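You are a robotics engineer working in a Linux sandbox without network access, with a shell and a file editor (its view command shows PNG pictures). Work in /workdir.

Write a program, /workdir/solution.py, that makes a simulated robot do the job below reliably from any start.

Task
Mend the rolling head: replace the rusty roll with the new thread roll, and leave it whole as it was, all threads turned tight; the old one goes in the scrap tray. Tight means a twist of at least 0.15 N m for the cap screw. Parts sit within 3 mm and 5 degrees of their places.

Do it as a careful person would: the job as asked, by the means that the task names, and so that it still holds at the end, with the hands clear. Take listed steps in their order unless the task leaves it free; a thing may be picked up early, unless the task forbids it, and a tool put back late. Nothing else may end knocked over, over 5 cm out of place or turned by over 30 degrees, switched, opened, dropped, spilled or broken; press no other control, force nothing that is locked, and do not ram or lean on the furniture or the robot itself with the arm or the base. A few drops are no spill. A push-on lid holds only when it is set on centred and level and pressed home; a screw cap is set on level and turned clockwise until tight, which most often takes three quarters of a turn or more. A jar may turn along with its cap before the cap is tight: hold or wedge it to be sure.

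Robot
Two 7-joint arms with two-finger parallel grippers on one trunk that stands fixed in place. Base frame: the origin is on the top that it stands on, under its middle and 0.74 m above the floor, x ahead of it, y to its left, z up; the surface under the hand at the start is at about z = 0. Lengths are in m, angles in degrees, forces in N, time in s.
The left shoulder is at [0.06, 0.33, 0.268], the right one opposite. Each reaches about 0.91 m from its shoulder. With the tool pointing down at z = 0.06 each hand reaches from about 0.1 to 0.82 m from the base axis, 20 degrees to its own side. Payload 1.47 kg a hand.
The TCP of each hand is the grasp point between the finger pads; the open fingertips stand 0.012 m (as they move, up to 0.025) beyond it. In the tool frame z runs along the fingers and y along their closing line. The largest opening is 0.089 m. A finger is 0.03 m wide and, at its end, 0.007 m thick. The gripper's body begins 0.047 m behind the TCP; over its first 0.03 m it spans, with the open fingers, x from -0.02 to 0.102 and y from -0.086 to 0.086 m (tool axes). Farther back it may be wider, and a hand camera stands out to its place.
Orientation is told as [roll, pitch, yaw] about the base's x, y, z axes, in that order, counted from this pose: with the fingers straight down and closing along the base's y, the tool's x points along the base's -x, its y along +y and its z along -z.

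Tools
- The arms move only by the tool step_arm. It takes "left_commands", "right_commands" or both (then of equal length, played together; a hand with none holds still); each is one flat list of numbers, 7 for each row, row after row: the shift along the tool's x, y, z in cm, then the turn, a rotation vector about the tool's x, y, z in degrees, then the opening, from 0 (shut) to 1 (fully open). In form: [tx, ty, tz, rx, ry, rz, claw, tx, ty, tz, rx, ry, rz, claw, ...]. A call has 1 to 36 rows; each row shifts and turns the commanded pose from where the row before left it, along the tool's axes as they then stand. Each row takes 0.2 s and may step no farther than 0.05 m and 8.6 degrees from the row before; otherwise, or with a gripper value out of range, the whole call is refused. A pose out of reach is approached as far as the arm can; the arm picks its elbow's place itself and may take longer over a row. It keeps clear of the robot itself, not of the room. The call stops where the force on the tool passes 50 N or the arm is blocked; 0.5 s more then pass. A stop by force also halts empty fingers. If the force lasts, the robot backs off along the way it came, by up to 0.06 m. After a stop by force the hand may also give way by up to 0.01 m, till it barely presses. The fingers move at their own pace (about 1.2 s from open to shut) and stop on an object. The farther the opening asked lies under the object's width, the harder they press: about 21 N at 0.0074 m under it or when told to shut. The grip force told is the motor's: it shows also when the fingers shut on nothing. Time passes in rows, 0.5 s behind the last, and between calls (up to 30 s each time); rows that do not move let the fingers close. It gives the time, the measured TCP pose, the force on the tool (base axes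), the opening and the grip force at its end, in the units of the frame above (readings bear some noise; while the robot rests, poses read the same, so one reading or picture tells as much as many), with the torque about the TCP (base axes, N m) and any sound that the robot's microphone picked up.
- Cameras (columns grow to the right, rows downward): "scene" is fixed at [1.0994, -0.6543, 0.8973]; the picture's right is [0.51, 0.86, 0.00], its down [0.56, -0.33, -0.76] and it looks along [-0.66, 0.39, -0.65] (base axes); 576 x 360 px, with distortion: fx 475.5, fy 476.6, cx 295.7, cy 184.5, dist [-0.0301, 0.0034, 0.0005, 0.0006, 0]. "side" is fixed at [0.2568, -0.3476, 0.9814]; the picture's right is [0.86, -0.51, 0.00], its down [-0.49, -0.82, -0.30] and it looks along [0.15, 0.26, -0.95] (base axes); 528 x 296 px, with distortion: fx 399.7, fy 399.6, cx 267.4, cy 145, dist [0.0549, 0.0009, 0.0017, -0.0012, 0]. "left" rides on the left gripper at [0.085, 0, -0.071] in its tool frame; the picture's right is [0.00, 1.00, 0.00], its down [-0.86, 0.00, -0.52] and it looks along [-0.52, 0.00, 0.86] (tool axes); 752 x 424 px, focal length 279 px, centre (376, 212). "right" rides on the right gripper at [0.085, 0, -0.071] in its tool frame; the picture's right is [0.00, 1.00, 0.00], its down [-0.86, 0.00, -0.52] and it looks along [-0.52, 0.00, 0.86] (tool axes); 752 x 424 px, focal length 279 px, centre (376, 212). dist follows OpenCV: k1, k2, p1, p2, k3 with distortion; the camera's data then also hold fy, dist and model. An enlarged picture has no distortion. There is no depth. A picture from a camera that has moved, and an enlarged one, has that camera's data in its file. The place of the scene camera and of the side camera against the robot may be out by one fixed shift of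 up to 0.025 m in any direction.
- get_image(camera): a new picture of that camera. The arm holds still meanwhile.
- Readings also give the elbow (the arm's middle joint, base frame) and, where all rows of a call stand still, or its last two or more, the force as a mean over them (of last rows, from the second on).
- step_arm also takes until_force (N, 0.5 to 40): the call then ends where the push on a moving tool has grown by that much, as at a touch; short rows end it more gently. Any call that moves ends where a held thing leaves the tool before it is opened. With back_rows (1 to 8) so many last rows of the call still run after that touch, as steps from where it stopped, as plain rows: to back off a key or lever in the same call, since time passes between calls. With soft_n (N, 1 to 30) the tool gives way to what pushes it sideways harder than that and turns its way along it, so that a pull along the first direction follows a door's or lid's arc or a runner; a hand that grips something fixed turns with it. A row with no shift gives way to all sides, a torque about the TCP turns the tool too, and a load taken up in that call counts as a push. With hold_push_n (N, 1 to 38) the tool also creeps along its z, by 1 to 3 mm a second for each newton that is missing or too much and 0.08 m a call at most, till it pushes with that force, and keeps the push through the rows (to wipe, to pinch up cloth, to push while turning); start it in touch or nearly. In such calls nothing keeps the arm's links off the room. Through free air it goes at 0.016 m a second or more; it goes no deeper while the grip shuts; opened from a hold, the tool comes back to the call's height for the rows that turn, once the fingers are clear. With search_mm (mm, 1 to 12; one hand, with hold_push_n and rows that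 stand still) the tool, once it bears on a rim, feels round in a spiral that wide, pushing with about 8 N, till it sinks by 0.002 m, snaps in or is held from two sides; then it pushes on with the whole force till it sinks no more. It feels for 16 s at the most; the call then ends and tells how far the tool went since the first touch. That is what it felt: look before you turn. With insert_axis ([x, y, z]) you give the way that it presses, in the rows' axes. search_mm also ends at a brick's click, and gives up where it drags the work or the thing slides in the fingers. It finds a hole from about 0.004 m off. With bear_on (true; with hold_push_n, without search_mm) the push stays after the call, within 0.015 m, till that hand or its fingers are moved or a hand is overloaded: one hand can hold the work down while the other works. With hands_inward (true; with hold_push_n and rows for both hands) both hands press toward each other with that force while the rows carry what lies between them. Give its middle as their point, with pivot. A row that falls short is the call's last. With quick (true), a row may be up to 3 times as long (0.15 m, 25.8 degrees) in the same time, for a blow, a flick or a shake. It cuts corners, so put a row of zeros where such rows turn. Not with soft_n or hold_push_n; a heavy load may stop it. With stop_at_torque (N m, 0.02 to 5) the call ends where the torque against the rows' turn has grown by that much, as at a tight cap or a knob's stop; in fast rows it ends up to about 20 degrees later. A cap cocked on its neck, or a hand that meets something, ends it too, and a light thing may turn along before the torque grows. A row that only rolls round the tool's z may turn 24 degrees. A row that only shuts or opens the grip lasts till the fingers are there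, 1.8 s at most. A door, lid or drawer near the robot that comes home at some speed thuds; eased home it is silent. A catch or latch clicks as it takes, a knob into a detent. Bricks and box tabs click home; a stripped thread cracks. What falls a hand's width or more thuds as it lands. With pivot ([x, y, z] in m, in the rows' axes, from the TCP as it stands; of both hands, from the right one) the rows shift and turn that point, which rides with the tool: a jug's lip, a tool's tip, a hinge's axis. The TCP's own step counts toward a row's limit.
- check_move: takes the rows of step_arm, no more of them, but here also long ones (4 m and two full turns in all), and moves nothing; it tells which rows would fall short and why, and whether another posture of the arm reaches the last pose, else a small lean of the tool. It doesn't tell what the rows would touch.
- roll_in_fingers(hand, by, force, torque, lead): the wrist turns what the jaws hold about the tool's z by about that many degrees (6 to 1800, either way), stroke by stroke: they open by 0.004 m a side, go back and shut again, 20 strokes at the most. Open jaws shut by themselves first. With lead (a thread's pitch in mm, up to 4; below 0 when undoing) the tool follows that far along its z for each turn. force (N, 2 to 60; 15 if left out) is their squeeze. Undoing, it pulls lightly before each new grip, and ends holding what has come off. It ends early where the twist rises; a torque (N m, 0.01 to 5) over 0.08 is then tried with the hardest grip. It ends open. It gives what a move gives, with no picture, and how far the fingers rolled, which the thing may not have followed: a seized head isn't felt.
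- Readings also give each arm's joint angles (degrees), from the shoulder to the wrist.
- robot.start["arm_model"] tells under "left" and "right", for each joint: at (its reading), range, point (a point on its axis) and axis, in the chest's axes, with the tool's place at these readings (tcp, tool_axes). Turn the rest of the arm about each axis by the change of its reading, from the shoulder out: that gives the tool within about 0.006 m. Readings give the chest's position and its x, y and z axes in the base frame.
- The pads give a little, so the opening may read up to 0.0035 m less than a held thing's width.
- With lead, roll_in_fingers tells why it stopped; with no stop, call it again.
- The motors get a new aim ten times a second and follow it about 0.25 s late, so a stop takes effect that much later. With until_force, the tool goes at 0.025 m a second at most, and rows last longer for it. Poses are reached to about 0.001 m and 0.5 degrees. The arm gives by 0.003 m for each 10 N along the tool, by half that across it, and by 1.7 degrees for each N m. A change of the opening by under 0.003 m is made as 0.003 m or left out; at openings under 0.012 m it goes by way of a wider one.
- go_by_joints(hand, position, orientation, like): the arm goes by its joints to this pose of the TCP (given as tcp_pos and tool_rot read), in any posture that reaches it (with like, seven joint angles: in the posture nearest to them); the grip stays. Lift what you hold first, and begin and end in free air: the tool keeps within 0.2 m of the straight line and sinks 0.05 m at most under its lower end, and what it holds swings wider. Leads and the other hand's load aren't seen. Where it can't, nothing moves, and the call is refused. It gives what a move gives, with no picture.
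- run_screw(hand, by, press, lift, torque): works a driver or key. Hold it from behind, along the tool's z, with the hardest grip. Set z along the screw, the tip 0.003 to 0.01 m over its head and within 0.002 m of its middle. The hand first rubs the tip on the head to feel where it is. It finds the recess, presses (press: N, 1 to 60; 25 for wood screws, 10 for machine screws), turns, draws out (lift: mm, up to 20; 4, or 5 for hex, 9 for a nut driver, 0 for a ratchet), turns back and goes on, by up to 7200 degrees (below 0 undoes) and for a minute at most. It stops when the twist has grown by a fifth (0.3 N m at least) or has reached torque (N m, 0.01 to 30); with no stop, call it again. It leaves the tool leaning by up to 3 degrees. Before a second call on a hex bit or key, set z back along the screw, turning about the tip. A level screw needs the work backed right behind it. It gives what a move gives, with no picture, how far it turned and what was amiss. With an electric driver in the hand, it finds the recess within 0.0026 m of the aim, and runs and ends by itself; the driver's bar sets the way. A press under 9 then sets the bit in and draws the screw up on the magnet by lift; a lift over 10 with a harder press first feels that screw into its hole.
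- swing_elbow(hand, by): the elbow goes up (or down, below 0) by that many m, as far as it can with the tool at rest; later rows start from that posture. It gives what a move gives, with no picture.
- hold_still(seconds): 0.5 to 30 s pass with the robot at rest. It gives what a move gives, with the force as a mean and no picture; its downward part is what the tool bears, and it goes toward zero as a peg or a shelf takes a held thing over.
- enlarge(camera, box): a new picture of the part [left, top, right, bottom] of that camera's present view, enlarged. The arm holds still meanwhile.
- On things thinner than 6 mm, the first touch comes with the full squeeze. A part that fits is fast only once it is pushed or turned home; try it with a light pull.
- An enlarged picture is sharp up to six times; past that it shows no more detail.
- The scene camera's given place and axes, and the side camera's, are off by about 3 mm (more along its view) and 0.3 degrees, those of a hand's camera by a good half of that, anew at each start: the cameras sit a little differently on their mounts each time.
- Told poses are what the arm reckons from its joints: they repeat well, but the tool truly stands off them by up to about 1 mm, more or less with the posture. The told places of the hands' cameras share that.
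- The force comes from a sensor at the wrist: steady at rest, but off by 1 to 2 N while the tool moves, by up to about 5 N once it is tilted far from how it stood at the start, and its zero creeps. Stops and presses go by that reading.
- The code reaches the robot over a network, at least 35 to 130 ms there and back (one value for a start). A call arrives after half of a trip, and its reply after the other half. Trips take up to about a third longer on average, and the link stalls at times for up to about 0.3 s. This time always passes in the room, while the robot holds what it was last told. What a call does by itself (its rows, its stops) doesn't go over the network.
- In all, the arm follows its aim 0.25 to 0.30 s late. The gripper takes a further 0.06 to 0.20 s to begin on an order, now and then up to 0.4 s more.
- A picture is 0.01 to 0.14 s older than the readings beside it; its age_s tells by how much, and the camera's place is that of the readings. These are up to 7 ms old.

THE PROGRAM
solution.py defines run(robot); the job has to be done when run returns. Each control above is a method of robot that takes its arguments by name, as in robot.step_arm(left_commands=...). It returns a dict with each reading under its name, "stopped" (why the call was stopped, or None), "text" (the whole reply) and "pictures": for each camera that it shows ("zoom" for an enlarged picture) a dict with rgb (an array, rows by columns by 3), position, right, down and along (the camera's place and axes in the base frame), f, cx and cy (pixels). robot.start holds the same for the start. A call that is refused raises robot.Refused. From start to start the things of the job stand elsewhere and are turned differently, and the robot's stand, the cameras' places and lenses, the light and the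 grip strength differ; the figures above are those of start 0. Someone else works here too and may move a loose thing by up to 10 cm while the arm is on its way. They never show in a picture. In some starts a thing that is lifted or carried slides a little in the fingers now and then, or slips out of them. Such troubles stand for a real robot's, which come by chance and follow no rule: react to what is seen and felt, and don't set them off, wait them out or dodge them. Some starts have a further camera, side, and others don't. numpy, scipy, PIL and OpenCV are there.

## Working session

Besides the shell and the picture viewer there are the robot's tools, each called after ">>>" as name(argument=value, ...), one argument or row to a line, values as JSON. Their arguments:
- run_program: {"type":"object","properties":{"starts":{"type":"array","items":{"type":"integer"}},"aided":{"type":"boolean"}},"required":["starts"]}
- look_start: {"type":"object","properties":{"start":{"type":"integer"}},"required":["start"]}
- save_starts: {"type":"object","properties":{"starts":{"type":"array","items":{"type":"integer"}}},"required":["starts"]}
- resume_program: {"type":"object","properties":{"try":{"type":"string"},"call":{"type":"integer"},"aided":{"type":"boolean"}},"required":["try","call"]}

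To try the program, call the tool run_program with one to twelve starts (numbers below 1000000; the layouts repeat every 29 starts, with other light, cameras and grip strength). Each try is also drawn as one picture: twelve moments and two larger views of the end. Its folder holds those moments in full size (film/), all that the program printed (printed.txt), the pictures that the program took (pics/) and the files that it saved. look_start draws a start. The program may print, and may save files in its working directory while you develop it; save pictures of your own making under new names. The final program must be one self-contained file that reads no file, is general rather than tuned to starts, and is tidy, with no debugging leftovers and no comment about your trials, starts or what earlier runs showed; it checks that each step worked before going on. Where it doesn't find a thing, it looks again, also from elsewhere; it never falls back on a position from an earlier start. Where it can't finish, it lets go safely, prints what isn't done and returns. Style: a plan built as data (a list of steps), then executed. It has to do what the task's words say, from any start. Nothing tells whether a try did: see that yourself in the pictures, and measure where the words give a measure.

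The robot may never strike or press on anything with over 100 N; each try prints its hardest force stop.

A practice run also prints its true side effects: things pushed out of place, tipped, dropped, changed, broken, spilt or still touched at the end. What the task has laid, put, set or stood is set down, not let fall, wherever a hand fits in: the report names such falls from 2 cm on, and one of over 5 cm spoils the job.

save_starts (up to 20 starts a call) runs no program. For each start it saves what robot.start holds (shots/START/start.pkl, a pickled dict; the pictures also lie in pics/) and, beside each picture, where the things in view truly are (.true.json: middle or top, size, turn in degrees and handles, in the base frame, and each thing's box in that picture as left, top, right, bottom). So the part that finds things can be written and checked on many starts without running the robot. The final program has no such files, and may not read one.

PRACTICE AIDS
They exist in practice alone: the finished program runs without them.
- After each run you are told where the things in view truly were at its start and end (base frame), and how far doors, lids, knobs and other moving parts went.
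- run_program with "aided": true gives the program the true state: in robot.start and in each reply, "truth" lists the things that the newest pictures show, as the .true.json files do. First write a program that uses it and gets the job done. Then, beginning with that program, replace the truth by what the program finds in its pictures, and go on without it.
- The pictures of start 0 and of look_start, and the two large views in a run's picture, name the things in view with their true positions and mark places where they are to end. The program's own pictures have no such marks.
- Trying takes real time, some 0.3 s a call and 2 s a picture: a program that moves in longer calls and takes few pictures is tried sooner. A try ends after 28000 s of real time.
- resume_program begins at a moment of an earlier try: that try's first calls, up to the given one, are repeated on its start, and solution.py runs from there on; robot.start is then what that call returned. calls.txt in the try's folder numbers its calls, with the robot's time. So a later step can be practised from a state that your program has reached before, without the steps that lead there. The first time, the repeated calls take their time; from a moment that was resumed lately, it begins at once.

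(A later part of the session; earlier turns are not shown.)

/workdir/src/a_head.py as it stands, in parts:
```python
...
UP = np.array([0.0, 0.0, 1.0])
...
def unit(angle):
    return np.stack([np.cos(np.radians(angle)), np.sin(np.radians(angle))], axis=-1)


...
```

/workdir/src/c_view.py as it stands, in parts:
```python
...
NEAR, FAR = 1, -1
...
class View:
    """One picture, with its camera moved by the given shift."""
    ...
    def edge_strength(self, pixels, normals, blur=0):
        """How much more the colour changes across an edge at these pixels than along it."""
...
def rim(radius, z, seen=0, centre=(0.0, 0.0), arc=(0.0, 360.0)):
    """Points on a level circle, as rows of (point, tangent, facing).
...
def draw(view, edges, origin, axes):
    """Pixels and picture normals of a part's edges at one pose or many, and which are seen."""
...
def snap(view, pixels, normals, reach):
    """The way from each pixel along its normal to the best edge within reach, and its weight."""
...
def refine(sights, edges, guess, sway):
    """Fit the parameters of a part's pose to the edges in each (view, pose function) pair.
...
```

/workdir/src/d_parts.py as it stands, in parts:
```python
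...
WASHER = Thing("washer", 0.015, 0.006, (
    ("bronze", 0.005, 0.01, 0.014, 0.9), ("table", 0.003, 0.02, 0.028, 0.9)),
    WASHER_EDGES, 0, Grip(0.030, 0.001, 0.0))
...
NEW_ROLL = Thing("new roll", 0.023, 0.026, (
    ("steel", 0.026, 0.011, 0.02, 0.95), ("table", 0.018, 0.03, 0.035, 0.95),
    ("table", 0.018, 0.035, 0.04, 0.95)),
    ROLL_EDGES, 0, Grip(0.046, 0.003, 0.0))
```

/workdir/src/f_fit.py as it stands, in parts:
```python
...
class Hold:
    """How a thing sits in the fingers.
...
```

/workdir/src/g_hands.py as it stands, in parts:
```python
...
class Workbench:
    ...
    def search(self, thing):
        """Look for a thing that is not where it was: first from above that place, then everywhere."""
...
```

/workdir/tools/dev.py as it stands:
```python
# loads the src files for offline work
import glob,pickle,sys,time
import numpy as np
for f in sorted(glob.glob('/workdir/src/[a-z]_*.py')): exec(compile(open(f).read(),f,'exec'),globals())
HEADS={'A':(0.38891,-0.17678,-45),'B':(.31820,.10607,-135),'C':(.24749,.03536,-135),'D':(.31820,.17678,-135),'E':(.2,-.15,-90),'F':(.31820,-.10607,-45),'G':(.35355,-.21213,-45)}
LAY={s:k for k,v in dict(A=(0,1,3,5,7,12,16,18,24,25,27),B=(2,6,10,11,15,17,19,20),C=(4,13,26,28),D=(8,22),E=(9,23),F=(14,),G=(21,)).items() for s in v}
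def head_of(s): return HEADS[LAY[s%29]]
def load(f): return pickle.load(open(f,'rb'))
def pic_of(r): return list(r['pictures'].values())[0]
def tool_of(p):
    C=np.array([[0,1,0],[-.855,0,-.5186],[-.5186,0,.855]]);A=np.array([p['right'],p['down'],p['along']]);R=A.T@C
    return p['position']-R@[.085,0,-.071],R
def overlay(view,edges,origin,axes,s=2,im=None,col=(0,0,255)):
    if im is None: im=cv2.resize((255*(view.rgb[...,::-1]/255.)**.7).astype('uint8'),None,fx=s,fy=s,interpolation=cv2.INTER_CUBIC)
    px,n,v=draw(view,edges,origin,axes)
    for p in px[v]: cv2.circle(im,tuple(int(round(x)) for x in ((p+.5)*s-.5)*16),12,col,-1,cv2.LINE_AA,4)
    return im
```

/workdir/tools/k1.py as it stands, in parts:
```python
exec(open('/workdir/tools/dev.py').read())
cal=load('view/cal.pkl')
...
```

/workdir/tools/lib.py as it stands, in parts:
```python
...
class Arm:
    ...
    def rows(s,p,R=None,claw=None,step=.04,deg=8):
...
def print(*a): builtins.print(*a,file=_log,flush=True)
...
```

```bash
cd /workdir && grep -v twist runs/017_start0/log.txt | sed -n '/rusty roll in/,$p' | cut -c1-170 | head -90; grep twist runs/017_start0/log.txt | head -24
```

```text
 432.4 #169  == put the rusty roll in the scrap tray
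 432.4 #169  > try_to_take rusty_roll
 432.4 #170   choose_grip rusty_roll -> (225.2,0) 
 440.2 #174   feel [367.3 -199.6 70.6] miss [-0.2 -0.2 -0.5] dF [ 0.2 -0.1 -0.1] gap 52.6
 444.9 #176   feel [367.3 -199.6 116.6] miss [-0.1 -0.5 -0.9] dF [-0.7 -0.6 -2.9] gap 46.0
 444.9 #177   measure [367.2 -200.1 115.7] -> True rusty roll [-1.5 0.8 1.7 -0.1 0.0] q0.84 pic24 err [2.1 -0.3 -1.0] tilt 0
 444.9 #177  try_to_take  -> True 
 444.9 #177  > find_tray 
 448.5 #181   sighting (_),scrap_tray -> [220.2 -14.7] pic25
 448.5 #181   fit_standing scrap_tray,[220.2 -14.7 0.0],0.016 -> P([225.4 -4.3 -3.4],132.9) q0.93 pic25 true [226.0 -5.0 0.0] tilt 0
 448.5 #181  find_tray  -> [225.4 -4.3 4.0] 
 448.5 #182  measure [197.1 -57.9 169.6] -> True rusty roll [-1.9 1.1 1.7 -0.0 0.0] q0.89 pic26 err [2.3 -0.2 -1.1] tilt 0
 448.5 #182  > try_to_set_down P([225.4 -4.3 4.0],0.0),(scrap_tray)
 451.0 #185   measure [225.5 -2.2 166.9] -> True rusty roll [-1.6 0.5 1.5 -0.0 0.0] q0.89 pic27 err [2.9 -0.6 -1.6] tilt 0
 454.9 #187    feel [225.7 -2.7 43.5] miss [0.3 -0.6 -0.3] dF [-0.2 -0.2 -0.5] gap 46.0
 454.9 #188    measure [226.0 -3.3 43.2] -> True rusty roll [-1.4 0.4 1.7 -0.2 0.0] q0.89 pic28 err [1.7 -0.6 -1.5] tilt 0
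 456.7 #189    feel [225.7 -2.8 30.2] miss [0.2 -0.4 0.4] dF [ 0.2 -0.1  0. ] gap 46.0
 456.7 #189   lower [225.4 -4.3 4.0],243.1,0.012 -> -0.001084 
 460.1 #191  try_to_set_down  -> True 
 460.1 #191   > find_tray 
 462.0 #195    sighting (_),scrap_tray -> [222.8 -10.5] pic29
 462.0 #195    fit_standing scrap_tray,[222.8 -10.5 0.0],0.016 -> P([225.5 -4.0 -3.7],132.6) q0.91 pic29 true [226.0 -5.0 0.0] tilt 0
 462.0 #195   find_tray  -> [225.5 -4.0 4.0] 
 462.0 #196   sighting (_),rusty_roll -> [225.5 -2.8] pic30
 462.0 #196  is_scrapped  -> True 
 462.0 #196  == put the new roll on
 462.0 #196  > try_to_take new_roll
 462.0 #197   choose_grip new_roll -> (112.3,0) 
 468.8 #200   sighting (_),new_roll -> [234.2 -259.3] pic31
 470.6 #202   fit_standing new_roll,[234.2 -259.3 0.0],0.008 -> P([233.2 -258.2 0.0],0.0) q0.54 pic32 true [233.0 -257.0 0.0] tilt 0
 475.9 #204   feel [233.2 -258.2 26.6] miss [-0.1 -0.2 0.0] dF [0.3 0.3 0.3] gap 60.5
 479.2 #206   feel [233.2 -258.2 41.6] miss [0.2 -0.8 0.6] dF [-0.1 -0.2 -3. ] gap 46.0
 479.2 #207   measure [233.4 -259.0 42.2] -> True new roll [-2.2 0.3 2.2 0.1 0.0] q0.92 pic33 err [1.1 -0.3 -1.0] tilt 0
 479.2 #207  try_to_take  -> True 
 484.8 #211  measure [369.1 -198.1 168.2] -> True new roll [-3.3 0.8 2.3 0.3 0.0] q0.91 pic34 err [1.9 -1.0 -1.1] tilt 0
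 487.7 #213   feel [369.0 -196.7 116.3] miss [0.6 -0.2 -0.3] dF [ 0.   0.  -0.1] gap 46.0
 487.7 #214   measure [369.6 -196.9 116.0] -> True new roll [-3.3 0.7 2.6 0.3 0.0] q0.91 pic35 err [2.1 -0.4 -1.6] tilt 0
 490.8 #215   ! step_arm stopped in row 11 (right hand): the force on the tool changed by as much as was asked; the commanded pose now lies on the row's line, as far alon
 490.8 #215   feel [369.1 -196.7 71.1] miss [-1.0 -0.7 28.7] dF [-0.2  0.  -0.4] gap 46.0
 490.8 #215  lower [367.3 -199.6 44.0],225.2,0.044 -> 0.02723 
 492.4 #216  feel [368.1 -197.4 116.7] miss [1.2 1.0 0.5] dF [0.5 0.3 0. ] gap 46.0
 494.3 #220  measure [370.0 -196.5 168.1] -> True new roll [-0.8 1.0 2.3 -7.1 0.0] q0.80 pic36 err [2.1 -0.7 -1.1] tilt 8
 497.6 #222   feel [366.4 -198.0 116.3] miss [0.4 0.3 -0.0] dF [-0.1 -0.3 -0.1] gap 46.0
 497.6 #223   measure [366.8 -197.7 116.3] -> True new roll [-0.8 1.0 2.7 -7.4 -0.0] q0.71 pic37 err [2.2 -0.6 -2.3] tilt 0
 501.7 #225   ! step_arm stopped in row 11 (right hand): the force on the tool changed by as much as was asked; the commanded pose now lies on the row's line, as far alon
 501.7 #225   feel [366.3 -198.1 71.3] miss [0.3 -0.9 28.6] dF [-0.1 -0.1 -0.1] gap 46.0
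 501.7 #225  lower [366.7 -199.1 44.0],225.2,0.044 -> 0.02707 
 503.3 #226  feel [366.6 -199.0 116.9] miss [-0.2 1.0 0.2] dF [ 0.  -0.1  0. ] gap 46.0
 505.2 #230  measure [366.6 -198.4 169.3] -> True new roll [1.0 0.9 3.7 -16.6 0.0] q0.55 pic38 err [3.0 -0.8 -2.7] tilt 8
 508.6 #232   feel [365.3 -201.2 117.2] miss [0.0 0.8 0.1] dF [ 0.  -0.1 -0.1] gap 46.0
 508.6 #233   measure [365.3 -200.4 117.3] -> True new roll [1.3 0.8 3.4 -15.7 0.0] q0.59 pic39 err [2.5 -1.2 -1.9] tilt 1
 512.2 #234   ! step_arm stopped in row 13 (right hand): the force on the tool changed by as much as was asked; the commanded pose now lies on the row's line, as far alon
 512.2 #234   feel [365.2 -201.4 71.4] miss [-0.8 0.1 27.9] dF [ 0.1 -0.8 -1. ] gap 46.0
 512.2 #234  lower [367.3 -200.4 44.0],225.2,0.044 -> 0.0264 
 513.8 #235  feel [364.4 -201.2 117.2] miss [0.5 0.7 -0.5] dF [-0.3  0.8  0.5] gap 46.0
 513.8 #235  > set_aside 
 513.8 #235   > try_to_set_down P([242.0 -146.0 0.0],0.0)
 519.2 #239    measure [245.3 -146.5 169.1] -> True new roll [6.1 -0.4 3.0 -29.8 0.0] q0.56 pic40 err [1.8 1.0 -0.3] tilt 8
 523.5 #241     feel [246.6 -145.6 38.1] miss [-0.0 -0.5 -0.2] dF [-0.5  0.1 -0.3] gap 46.0
 523.5 #242     measure [246.6 -146.1 37.9] -> True new roll [6.2 -0.4 3.1 -29.9 0.0] q0.56 pic41 err [2.1 0.6 -0.4] tilt 1
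 525.7 #243     feel [246.7 -145.6 24.6] miss [0.3 -0.2 2.9] dF [-1.2 -2.4  7.9] gap 46.0
 525.7 #243    lower [242.0 -146.0 0.0],360.3,0.012 -> 0.00137 
 529.5 #245   try_to_set_down  -> True 
 529.5 #245  > try_to_take new_roll
 529.5 #246   choose_grip new_roll -> (330.3,0) 
 532.5 #249   sighting (_),new_roll -> [240.3 -146.3] pic42
 534.1 #251   fit_standing new_roll,[240.3 -146.3 0.0],0.008 -> P([240.8 -146.3 0.0],0.0) q0.57 pic43 true [241.0 -146.0 0.0] tilt 0
 538.0 #253   feel [240.8 -146.3 26.6] miss [0.3 0.0 0.1] dF [0.4 0.2 0.4] gap 60.5
 541.4 #255   feel [240.8 -146.3 41.6] miss [0.7 -0.3 0.6] dF [-0.4  0.2 -3.6] gap 46.0
 541.4 #256   measure [241.5 -146.6 42.2] -> True new roll [-1.2 -0.8 2.3 -0.3 -0.0] q0.90 pic44 err [1.9 1.0 -1.0] tilt 0
 541.4 #256  try_to_take  -> True 
 547.0 #260  measure [369.2 -198.8 168.7] -> True new roll [-1.6 0.8 2.5 0.1 0.0] q0.94 pic45 err [1.3 -0.8 -1.8] tilt 0
 549.8 #262   feel [368.4 -197.3 116.5] miss [0.3 0.0 0.1] dF [ 0.  -0.3 -0.5] gap 46.0
 549.8 #263   measure [368.7 -197.3 116.6] -> True new roll [-2.0 0.7 2.4 0.0 0.0] q0.94 pic46 err [2.4 -0.7 -1.8] tilt 0
 553.5 #265   ! step_arm stopped in row 10 (right hand): the force on the tool changed by as much as was asked; the commanded pose now lies on the row's line, as far alon
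 553.5 #265   feel [368.7 -197.1 70.9] miss [-0.3 -0.4 33.1] dF [-0.3  0.3 -0.1] gap 46.0
 553.5 #265  lower [367.8 -199.0 44.0],225.2,0.044 -> 0.03156 
 554.9 #266  feel [368.4 -197.5 116.5] miss [0.2 0.1 -0.5] dF [ 0.2 -0.2 -0.4] gap 46.0
 556.8 #270  measure [368.8 -197.1 168.1] -> True new roll [3.5 0.5 3.0 -15.5 0.0] q0.78 pic47 err [1.6 -0.5 -1.5] tilt 16
 560.2 #272   feel [363.2 -202.3 116.0] miss [-0.1 0.2 0.1] dF [-0.3  0.1  0.1] gap 46.0
 560.2 #273   measure [363.1 -202.1 116.1] -> True new roll [3.6 0.5 2.6 -16.0 -0.0] q0.79 pic48 err [1.9 -0.6 -1.0] tilt 0
 566.7 #275   feel [363.2 -202.3 70.0] miss [0.4 -0.1 0.9] dF [-1.9 -4.2  1.5] gap 46.0
 566.7 #275  lower [366.5 -199.7 44.0],225.2,0.044 -> -0.0006472 
 572.8 #280   fit_standing new_roll,[367.3 -199.6 44.0],0.003,(-0.002,0.01,0.002) -> P([368.4 -198.1 45.5],0.0) q0.67 pic49 true [367.0 -198.0 44.0] tilt 0
 572.8 #280  is_seated new_roll -> False 
 572.8 #280  > try_to_take new_roll
 572.8 #281   choose_grip new_roll -> (225.2,0) 
 579.2 #285   feel [367.3 -199.6 70.6] miss [0.7 0.5 0.6] dF [ 0.   0.5 -0.2] gap 52.6
 584.0 #287   feel [367.3 -199.6 116.6] miss [0.2 -0.1 0.3] dF [-0.3 -0.1 -2.3] gap 46.0
 584.0 #288   measure [367.5 -199.7 116.9] -> True new roll [-2.1 0.7 3.1 -0.1 0.0] q0.94 pic50 err [1.5 -0.8 -1.2] tilt 0
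  74.0 #36   twist 0,([-200.0 300.0 100.0],[-50.0 -30.0 10.0]) -> -0.0106 dF [ 3.6  4.7 -6. ] z 112.9 gap 11.7
  78.6 #37   twist 0,([-200.0 300.0 100.0],[-50.0 -30.0 10.0]) -> -0.01349 dF [ 1.7  5.  -3.9] z 113.1 gap 11.7
  83.5 #38   twist 0,([-200.0 300.0 100.0],[-50.0 -30.0 10.0]) -> -0.01283 dF [ 2.9  5.1 -5.1] z 113.2 gap 11.7
  88.1 #39   twist 0,([-200.0 300.0 100.0],[-50.0 -30.0 10.0]) -> -0.02371 dF [ 3.2  3.5 -0.3] z 113.4 gap 11.7
 103.4 #49   twist 0,([-200.0 100.0 100.0],[0.0 -40.0 0.0]) -> 0.0006966 dF [ 0.5  6.4 -4.4] z 112.1 gap 13.3
 108.2 #50   twist 0,([-200.0 100.0 100.0],[0.0 -40.0 0.0]) -> -0.0008665 dF [ 0.   7.6 -3.8] z 112.1 gap 12.9
 112.8 #51   twist 0,([-200.0 100.0 100.0],[0.0 -40.0 0.0]) -> 0.006349 dF [ 3.   4.8 -3.8] z 112.0 gap 12.9
 117.8 #52   twist 0,([-200.0 100.0 100.0],[0.0 -40.0 0.0]) -> -0.01197 dF [ 2.   4.3 -4.6] z 112.1 gap 12.9
 122.7 #53   twist 0,([-200.0 100.0 100.0],[0.0 -40.0 0.0]) -> 0.03177 dF [ 3.1  5.8 -5.4] z 112.2 gap 12.9
 127.3 #54   twist 0,([-200.0 100.0 100.0],[0.0 -40.0 0.0]) -> -0.00319 dF [ 3.4  7.4 -5.1] z 112.0 gap 12.9
 132.0 #55   twist 0,([-200.0 100.0 100.0],[0.0 -40.0 0.0]) -> 0.006265 dF [ 4.1  5.3 -4.6] z 111.6 gap 12.9
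 136.6 #56   twist 0,([-200.0 100.0 100.0],[0.0 -40.0 0.0]) -> 0.008033 dF [ 5.3  5.4 -6. ] z 111.7 gap 12.9
 141.2 #57   twist 0,([-200.0 100.0 100.0],[0.0 -40.0 0.0]) -> -0.007175 dF [ 4.5  6.7 -5.7] z 111.9 gap 12.9
 146.2 #58   twist 0,([-200.0 100.0 100.0],[0.0 -40.0 0.0]) -> -0.001554 dF [ 4.9  5.3 -6.2] z 112.1 gap 12.9
 150.8 #59   twist 0,([-200.0 100.0 100.0],[0.0 -40.0 0.0]) -> -0.0001059 dF [ 5.7  8.  -6.9] z 112.3 gap 12.9
 155.4 #60   twist 0,([-200.0 100.0 100.0],[0.0 -40.0 0.0]) -> 0.007688 dF [ 4.2  7.8 -4.5] z 112.1 gap 12.9
 160.2 #61   twist 0,([-200.0 100.0 100.0],[0.0 -40.0 0.0]) -> -0.0003577 dF [ 6.2  8.8 -6.6] z 112.4 gap 12.9
 164.8 #62   twist 0,([-200.0 100.0 100.0],[0.0 -40.0 0.0]) -> 0.005609 dF [ 5.9  8.4 -5.2] z 112.1 gap 12.9
 169.5 #63   twist 0,([-200.0 100.0 100.0],[0.0 -40.0 0.0]) -> -0.005439 dF [ 1.8  2.4 -0.5] z 114.6 gap 12.5
 186.4 #73   twist 1,([0.0 300.0 200.0],[-50.0 0.0 20.0]) -> -0.02076 dF [ 3.3  3.9 -4.7] z 112.6 gap 11.7
 191.5 #74   twist 1,([0.0 300.0 200.0],[-50.0 0.0 20.0]) -> -0.01542 dF [ 2.3  2.  -1.8] z 112.9 gap 11.7
 205.8 #84   twist 1,([0.0 0.0 100.0],[10.0 -10.0 10.0]) -> -0.03134 dF [ 0.9  0.9 -4.1] z 112.9 gap 11.7
 210.0 #85   twist 1,([0.0 0.0 100.0],[10.0 -10.0 10.0]) -> -0.02933 dF [ 2.2  1.3 -4.5] z 112.8 gap 11.7
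 214.7 #86   twist 1,([0.0 0.0 100.0],[10.0 -10.0 10.0]) -> -0.000239 dF [ 3.8  1.6 -5.3] z 111.7 gap 13.3
```

```bash
cd /workdir && ls runs/017_start0/pics | grep png | tr '\n' ' '; cat runs/017_start0/pics/$(ls runs/017_start0/pics | grep json | sed -n 40p); cat tools/tile.py
```

```text
000_left.png 000_right.png 000_scene.png 000_side.png 006_left.png 009_left.png 011_left.png 014_left.png 021_right.png 023_right.png 026_right.png 028_right.png 032_zoom.png 034_zoom.png 037_zoom.png 039_zoom.png 056_zoom.png 089_zoom.png 102_zoom.png 133_zoom.png 165_zoom.png 174_zoom.png 178_zoom.png 181_zoom.png 194_zoom.png 198_zoom.png 201_zoom.png 214_zoom.png 218_right.png 219_zoom.png 222_zoom.png 226_zoom.png 233_right.png 234_right.png 238_right.png 240_zoom.png 246_zoom.png 250_zoom.png 253_zoom.png 259_zoom.png 262_zoom.png 270_zoom.png 273_zoom.png 279_zoom.png 282_zoom.png 290_right.png 292_zoom.png 297_zoom.png 301_zoom.png 304_zoom.png 311_zoom.png 315_zoom.png 322_zoom.png 330_zoom.png 334_zoom.png 337_zoom.png 345_zoom.png 348_zoom.png 355_zoom.png 364_zoom.png 368_zoom.png 371_zoom.png 377_zoom.png 380_zoom.png 386_zoom.png 389_zoom.png 396_zoom.png {"position": [0.4304, -0.137, 0.2384], "right": [0.7082, -0.706, 0.0027], "down": [-0.6042, -0.6042, 0.5196], "along": [-0.3651, -0.3696, -0.8545], "f": 585.2, "cx": 371.8, "cy": 58.8, "age_s": 0.033}import sys,cv2,numpy as np
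out,cols,scale=sys.argv[1],int(sys.argv[2]),float(sys.argv[3])
ims=[]
for f in sys.argv[4:]:
    im=cv2.imread(f);im=cv2.resize(im,(int(752*scale),int(424*scale)),interpolation=cv2.INTER_AREA)
    cv2.putText(im,f.split('/')[-1][:-4],(4,16),0,0.5,(0,255,255),1);ims.append(im)
while len(ims)%cols: ims.append(ims[0]*0)
cv2.imwrite(out,np.vstack([np.hstack(ims[i:i+cols]) for i in range(0,len(ims),cols)]))
```

```bash
cd /workdir && P=runs/017_start0/pics; python3 tools/tile.py view/t.png 2 0.9 $P/181_zoom.png $P/214_zoom.png $P/240_zoom.png $P/253_zoom.png $P/322_zoom.png runs/017_start6/pics/$(ls runs/017_start6/pics | grep -E '_(left|right).png' | sed -n 11p)
```

```text
(no output)
```

View /workdir/view/t.png

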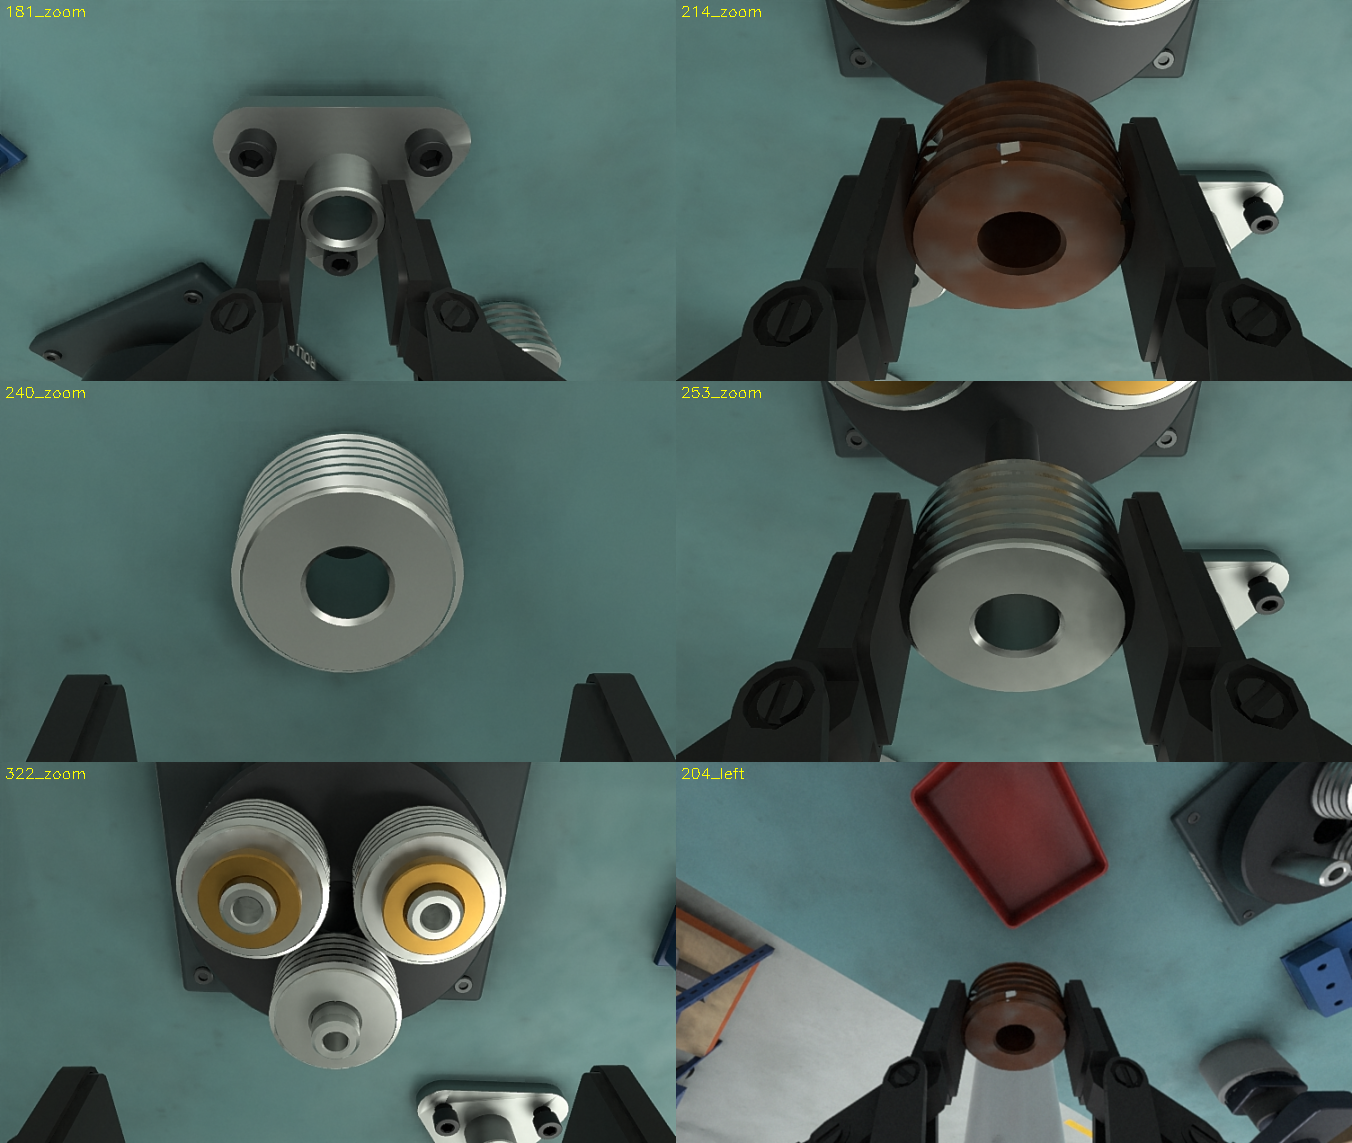

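```bash
cd /workdir && grep -E "fit_head" runs/017_start*/log.txt | cut -c1-200; grep -E "pic[0-9]+" runs/017_start0/log.txt | grep -E "washer|fit_standing new" | cut -c1-170
cat >> tools/dev.py <<'EOF'
import json,os,re
def pics_of(run):
    fs=sorted((f for f in glob.glob(f'/workdir/runs/{run}/pics/*.png') if not os.path.basename(f).startswith('000_')),key=lambda f:int(os.path.basename(f).split('_')[0]))
    return [None]+fs
def picture(f):
    p=json.load(open(f[:-4]+'.json'));p['rgb']=cv2.imread(f)[...,::-1].copy();p['position']=np.array(p['position']);return p
def shift_of(run):
    m=re.search(r'fit_head.*-> \(P\(\[(.*?)\],(.*?)\),\[(.*?)\]',open(f'/workdir/runs/{run}/log.txt').read())
    return np.array(m[1].split(),float)*1e-3,float(m[2]),np.array(m[3].split(),float)*1e-3
def view_of(run,n,table=None):
    p=picture(pics_of(run)[n]);pos,R=tool_of(p);return View(p,R@shift_of(run)[2],table),pos,R
EOF
cat > tools/rz.py <<'EOF'
exec(open('/workdir/tools/dev.py').read())
def rzmap(view,c,axes=np.eye(3),rs=np.arange(.003,.025,.0001),zs=np.arange(-.002,.030,.0002),seen=0):
    M=np.zeros((len(zs),len(rs)))
    base=rim(0.02,0,seen)
    for i,z in enumerate(zs):
        E=np.concatenate([np.stack([base[:,0]*r/.02+z*UP,base[:,1],base[:,2]],1) for r in rs])
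        px,n,v=draw(view,E,c,axes);s=np.sqrt(np.maximum(view.edge_strength(px,n),0))
        M[i]=(np.tanh(s/.05)*v).reshape(len(rs),-1).sum(1)/np.maximum(v.reshape(len(rs),-1).sum(1),1)
    return M,rs,zs
def peaks(M,rs,zs,n=10):
    pk=np.argwhere(M==ndimage.maximum_filter(M,5));pk=sorted(pk,key=lambda p:-M[tuple(p)])[:n]
    return [(round(rs[j]*1e3,1),round(zs[i]*1e3,1),round(M[i,j],2)) for i,j in pk]
EOF
python3 - <<'EOF'
exec(open('/workdir/tools/rz.py').read())
run='017_start0'
for n,xy in ((32,(233.2,-258.2)),(43,(240.8,-146.3))):
    v,pos,R=view_of(run,n);c=np.array([*xy,0])*1e-3
    print(n,peaks(*rzmap(v,c)));print('  near',peaks(*rzmap(v,c,seen=NEAR),14))
EOF
```

```text
runs/017_start0/log.txt:  56.4 #31  fit_head (_,_,_,_),(_,_,_,_),[390.0 -176.0 0.0] -> (P([389.1 -177.6 0.0],105.2),[-2.2 -1.3 4.2]) 
runs/017_start6/log.txt:  67.6 #33  fit_head (_,_,_,_),(_,_,_,_),[316.4 105.0 0.0] -> (P([317.2 106.0 0.0],15.0),[-0.9 -0.1 2.4]) 
 417.1 #158   measure [366.7 -200.0 115.9] -> True washer [-0.1 0.6 20.2 0.8 -0.0] q0.60 pic21 err [0.3 -0.5 -0.3] tilt 0
 421.3 #162    measure [385.0 -33.6 166.0] -> True washer [-0.5 -0.6 20.4 0.0 -0.0] q0.63 pic22 err [1.8 -0.0 -0.5] tilt 1
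 425.5 #165     measure [385.6 -33.4 38.4] -> True washer [-0.7 -0.1 20.2 -0.0 -0.0] q0.61 pic23 err [1.4 -0.3 -0.8] tilt 0
 470.6 #202   fit_standing new_roll,[234.2 -259.3 0.0],0.008 -> P([233.2 -258.2 0.0],0.0) q0.54 pic32 true [233.0 -257.0 0.0] tilt 0
 534.1 #251   fit_standing new_roll,[240.3 -146.3 0.0],0.008 -> P([240.8 -146.3 0.0],0.0) q0.57 pic43 true [241.0 -146.0 0.0] tilt 0
 572.8 #280   fit_standing new_roll,[367.3 -199.6 44.0],0.003,(-0.002,0.01,0.002) -> P([368.4 -198.1 45.5],0.0) q0.67 pic49 true [367.0 -198.0 44.0] tilt 0
 611.5 #312   fit_standing new_roll,[367.3 -199.6 44.0],0.003,(-0.002,0.01,0.002) -> P([368.7 -199.2 45.4],0.0) q0.69 pic55 true [367.0 -199.0 44.0] tilt 0
 658.2 #351   fit_standing new_roll,[367.3 -199.6 44.0],0.003,(-0.002,0.01,0.002) -> P([368.2 -198.1 45.4],-0.0) q0.68 pic63 true [367.0 -199.0 44.0] tilt 0
32 [(np.float64(8.4), np.float64(24.6), np.float64(0.86)), (np.float64(22.9), np.float64(24.0), np.float64(0.78)), (np.float64(9.2), np.float64(26.2), np.float64(0.72)), (np.float64(20.7), np.float64(26.8), np.float64(0.61)), (np.float64(21.2), np.float64(25.8), np.float64(0.56)), (np.float64(21.2), np.float64(25.0), np.float64(0.52)), (np.float64(23.6), np.float64(21.8), np.float64(0.51)), (np.float64(22.9), np.float64(3.8), np.float64(0.5)), (np.float64(23.9), np.float64(22.4), np.float64(0.5)), (np.float64(23.2), np.float64(19.4), np.float64(0.45))]
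  near [(np.float64(23.0), np.float64(4.2), np.float64(0.91)), (np.float64(9.2), np.float64(26.2), np.float64(0.91)), (np.float64(22.9), np.float64(24.0), np.float64(0.82)), (np.float64(23.1), np.float64(23.0), np.float64(0.81)), (np.float64(23.0), np.float64(18.8), np.float64(0.81)), (np.float64(23.1), np.float64(7.0), np.float64(0.8)), (np.float64(23.0), np.float64(14.8), np.float64(0.8)), (np.float64(23.0), np.float64(20.2), np.float64(0.79)), (np.float64(23.0), np.float64(10.8), np.float64(0.79)), (np.float64(23.0), np.float64(16.2), np.float64(0.78)), (np.float64(22.8), np.float64(15.6), np.float64(0.78)), (np.float64(23.0), np.float64(8.4), np.float64(0.78)), (np.float64(22.9), np.float64(12.0), np.float64(0.77)), (np.float64(21.0), np.float64(5.8), np.float64(0.77))]
43 [(np.float64(8.4), np.float64(25.0), np.float64(0.88)), (np.float64(22.9), np.float64(24.4), np.float64(0.81)), (np.float64(21.2), np.float64(25.4), np.float64(0.74)), (np.float64(9.2), np.float64(26.8), np.float64(0.7)), (np.float64(20.4), np.float64(26.6), np.float64(0.64)), (np.float64(23.5), np.float64(22.2), np.float64(0.63)), (np.float64(23.2), np.float64(20.2), np.float64(0.51)), (np.float64(22.7), np.float64(4.0), np.float64(0.51)), (np.float64(23.0), np.float64(5.0), np.float64(0.49)), (np.float64(24.5), np.float64(20.8), np.float64(0.48))]
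  near [(np.float64(9.2), np.float64(26.6), np.float64(0.96)), (np.float64(22.9), np.float64(4.6), np.float64(0.95)), (np.float64(23.1), np.float64(7.8), np.float64(0.9)), (np.float64(22.7), np.float64(24.0), np.float64(0.87)), (np.float64(22.9), np.float64(24.6), np.float64(0.87)), (np.float64(22.9), np.float64(19.2), np.float64(0.87)), (np.float64(23.0), np.float64(23.4), np.float64(0.86)), (np.float64(23.1), np.float64(11.8), np.float64(0.85)), (np.float64(22.9), np.float64(15.2), np.float64(0.84)), (np.float64(22.9), np.float64(8.8), np.float64(0.83)), (np.float64(23.2), np.float64(9.6), np.float64(0.83)), (np.float64(22.9), np.float64(16.6), np.float64(0.82)), (np.float64(23.1), np.float64(17.2), np.float64(0.82)), (np.float64(21.2), np.float64(6.6), np.float64(0.82))]
```

```bash
cd /workdir && python3 - <<'EOF'
exec(open('/workdir/tools/rz.py').read())
F=pics_of('017_start0')
def crop(n,cx,cy,h=150,s=2.2):
    im=cv2.imread(F[n]);im=cv2.copyMakeBorder(im,200,200,200,200,0)[200+cy-h:200+cy+h,200+cx-h:200+cx+h]
    return cv2.resize((255*(im/255.)**.75).astype('uint8'),None,fx=s,fy=s,interpolation=cv2.INTER_CUBIC)
cv2.imwrite('view/t.png',np.vstack([np.hstack([crop(32,385,190),crop(35,378,215)]),np.hstack([crop(21,378,190),crop(49,440,150)])]))
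EOF
```

```text
(no output)
```

View /workdir/view/t.png

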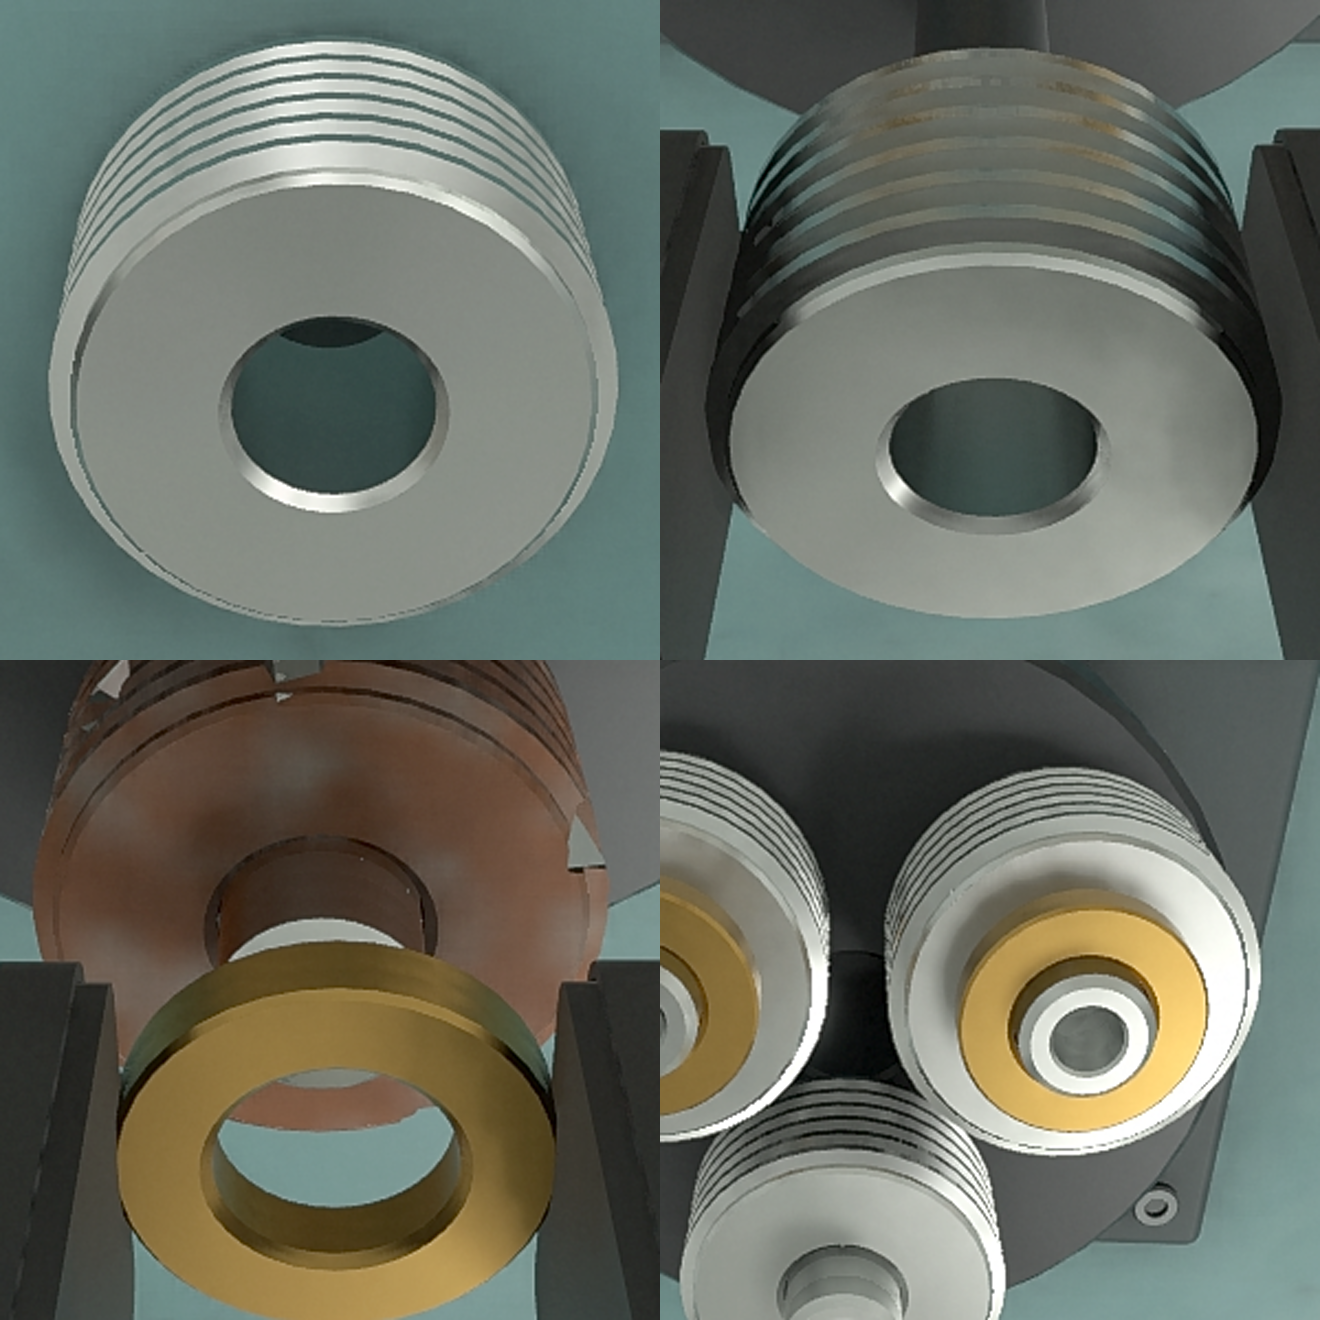

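```bash
cd /workdir && cat > tools/cal2.py <<'EOF'
exec(open('/workdir/tools/rz.py').read())
def calibrate(G,items,fixed=(),its=5,show=None):
    # G: name->[r,z,seen]; items: (view, pose fn, guess, sway)
    items=[list(i) for i in items]
    for it in range(its):
        P={k:rim(*g) for k,g in G.items()};E=np.vstack(list(P.values()));rows={k:[] for k in P}
        for item in items:
            v,pose,p,sway=item
            p,q=refine([(v,pose)],E,p,np.array(sway));item[2]=p
            if it==its-1: print(np.round(p[:3]*1e3,2),np.round(p[3:],1),round(q,2))
            for k in P:
                px,n,vis=draw(v,P[k],*pose(p))
                if vis.sum()<3: continue
                w,wt=snap(v,px[vis],n[vis],2.);J=[]
                for j in (0,1):
                    e=P[k].copy();e[:,0]+=1e-4*(np.cross(e[:,1],UP) if j==0 else UP);J.append(np.sum((draw(v,e,*pose(p))[0]-px)*n,1)[vis]/1e-4)
                rows[k].append(np.column_stack([*J,w,wt]))
        for k in P:
            r=np.vstack(rows[k]);m=np.array([(k,'r') not in fixed,(k,'z') not in fixed],float)
            x=least_squares(lambda x:np.r_[(r[:,:2]@(x*m)*1e-3-r[:,2])*r[:,3],x*.5],[0,0],loss='cauchy',f_scale=.5).x*1e-3*m
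            G[k][:2]=np.array(G[k][:2])+x
            if it==its-1: print(k,np.round(np.array(G[k][:2])*1e3,2),'strength',r[:,3].mean().round(2),'inl',np.mean((np.abs(r[:,:2]@x-r[:,2])<1)&(r[:,3]>.25)).round(2))
    return items
def standing(run,n,xyz):
    v,pos,R=view_of(run,n);return (v,upright,np.array([*np.array(xyz)*1e-3,0]),[.002,.002,1e-6,1e-3])
def held(run,n,thing,vals):
    v,pos,R=view_of(run,n);h=Hold(thing,None)
    def pose(values):
        o,a=h.pose(values);return pos+o@R.T,R@a
    return (v,pose,np.array([*np.array(vals[:3])*1e-3,vals[3],0]),[.002,.002,.002,2,1e-3])
EOF
python3 - <<'EOF'
exec(open('/workdir/tools/cal2.py').read())
r='017_start0'
G=dict(top=[.0204,.026,0],cham=[.0212,.0252,NEAR],crest=[.023,.024,NEAR],bore=[.0092,.026,0],inner=[.0083,.025,FAR],low=[.023,.0042,NEAR])
I=[standing(r,32,(233.2,-258.2,0)),standing(r,43,(240.8,-146.3,0))]+[standing(r,n,(367.3,-199.4,44)) for n in (49,55,63)]
I+=[held(r,n,NEW_ROLL,v) for n,v in ((33,(-.8,.3,1,0)),(34,(-1.9,.8,1,0)),(35,(-1.9,.8,1.3,0)),(44,(0.2,-.8,1,0)),(45,(-.2,.8,1.2,0)),(46,(-.6,.7,1.2,0)),(24,(0,.8,.5,0)),(27,(0,.5,.5,0)))]
I+=[held('017_start6',n,NEW_ROLL,v) for n,v in ((23,(-.3,1.1,1,0)),(49,(.7,-.5,1.2,0)))]
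I=calibrate(G,I,fixed=[('top','z'),('bore','z'),('crest','r'),('low','r')],its=8)
print('washer')
G=dict(top=[.0142,.006,0],cham=[.015,.0052,NEAR],low=[.015,.0006,NEAR],bore=[.0093,.006,0],inner=[.0083,.005,FAR],under=[.0083,.001,FAR])
H,yaw,_=shift_of(r)
J=[standing(r,n,(*(H[:2]+.031*unit(225.2+k))*1e3,70)) for n in (49,55,63) for k in (120,240)]
J+=[held(r,n,WASHER,(0,.5,20,0)) for n in (21,22,23)]+[held('017_start6',n,WASHER,(.8,.6,20,0)) for n in (19,21,22)]
J=calibrate(G,J,fixed=[('top','z'),('bore','z'),('cham','r'),('low','r')],its=8)
print([np.round((H[:2]+.031*unit(225.2+k))*1e3,1) for k in (0,120,240)])
print('pin')
G=dict(top=[.006,.082,0],cham=[.008,.080,NEAR],hole=[.004,.082,0])
K=[standing(r,n,(*(H[:2]+.031*unit(225.2+k))*1e3,0)) for n in (49,55,63) for k in (0,120,240)]
K=calibrate(G,K,fixed=[('cham','r')],its=8)
EOF
```

```text
[ 233.17 -258.07    0.  ] [-0.] 0.92
[ 241.16 -146.48    0.  ] [0.] 0.92
[ 367.56 -199.04   44.  ] [-0.] 0.6
[ 367.89 -200.05   44.  ] [-0.] 0.62
[ 367.4  -199.08   44.  ] [-0.] 0.6
[-1.1  -0.04  0.13] [-0.1 -0. ] 0.94
[-1.1  -0.04  0.16] [-0.1 -0. ] 0.9
[-1.09 -0.04  0.15] [-0.1  0. ] 0.89
[ 0.47 -0.01  0.08] [-0.3 -0. ] 0.89
[ 0.44 -0.02  0.11] [-0.3  0. ] 0.91
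[ 0.47 -0.    0.06] [-0.3  0. ] 0.9
[ 0.71 -0.04 -0.53] [-0.3 -0. ] 0.71
[ 0.68 -0.02 -0.49] [-0.3  0. ] 0.8
[0.17 0.36 0.61] [-0.2  0. ] 0.73
[1.22 0.39 0.37] [-1.5 -0. ] 0.56
top [20.53 26.  ] strength 0.76 inl 0.79
cham [21.17 25.44] strength 0.73 inl 0.75
crest [23.   23.82] strength 0.74 inl 0.82
bore [ 9.22 26.  ] strength 0.75 inl 0.8
inner [ 8.19 24.99] strength 0.82 inl 0.78
low [23.   3.8] strength 0.8 inl 0.81
washer
[ 419.05 -185.49   70.  ] [-0.] 0.71
[ 381.01 -147.64   70.  ] [-0.] 0.7
[ 419.5 -186.    70. ] [0.] 0.7
[ 381.47 -148.1    70.  ] [-0.] 0.69
[ 419.12 -185.21   70.  ] [-0.] 0.68
[ 381.06 -147.35   70.  ] [-0.] 0.69
[ 0.02 -0.03 19.44] [0.1 0. ] 0.91
[ 0.09 -0.03 19.35] [0.2 0. ] 0.96
[ 0.04 -0.04 19.4 ] [0. 0.] 0.97
[ 0.39  0.33 20.61] [-0.1  0. ] 0.92
[ 0.52  0.35 20.46] [ 0. -0.] 0.95
[ 0.48  0.34 20.49] [-0.1 -0. ] 0.96
top [14.58  6.  ] strength 0.92 inl 0.91
cham [15.    5.33] strength 0.74 inl 0.8
low [15.    0.36] strength 0.73 inl 0.9
bore [9.08 6.  ] strength 0.92 inl 0.92
inner [8.31 5.16] strength 0.57 inl 0.59
under [8.32 0.78] strength 0.7 inl 0.57
[array([ 367.3, -199.6]), array([ 419.1, -185.5]), array([ 381. , -147.7])]
pin
[ 367.81 -198.88   -0.  ] [0.] 0.62
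[ 419.25 -185.      0.  ] [-0.] 0.97
[ 381.43 -147.42    0.  ] [0.] 0.79
[ 368.23 -199.32   -0.  ] [0.] 0.63
[ 419.68 -185.5     0.  ] [0.] 0.99
[ 381.89 -147.88    0.  ] [0.] 0.83
[ 367.88 -198.58   -0.  ] [0.] 0.67
[ 419.32 -184.72    0.  ] [0.] 1.0
[ 381.48 -147.14    0.  ] [0.] 0.88
top [ 6.75 81.17] strength 0.7 inl 0.8
cham [ 8.   79.97] strength 0.93 inl 0.95
hole [ 4.59 81.16] strength 0.8 inl 0.76
```

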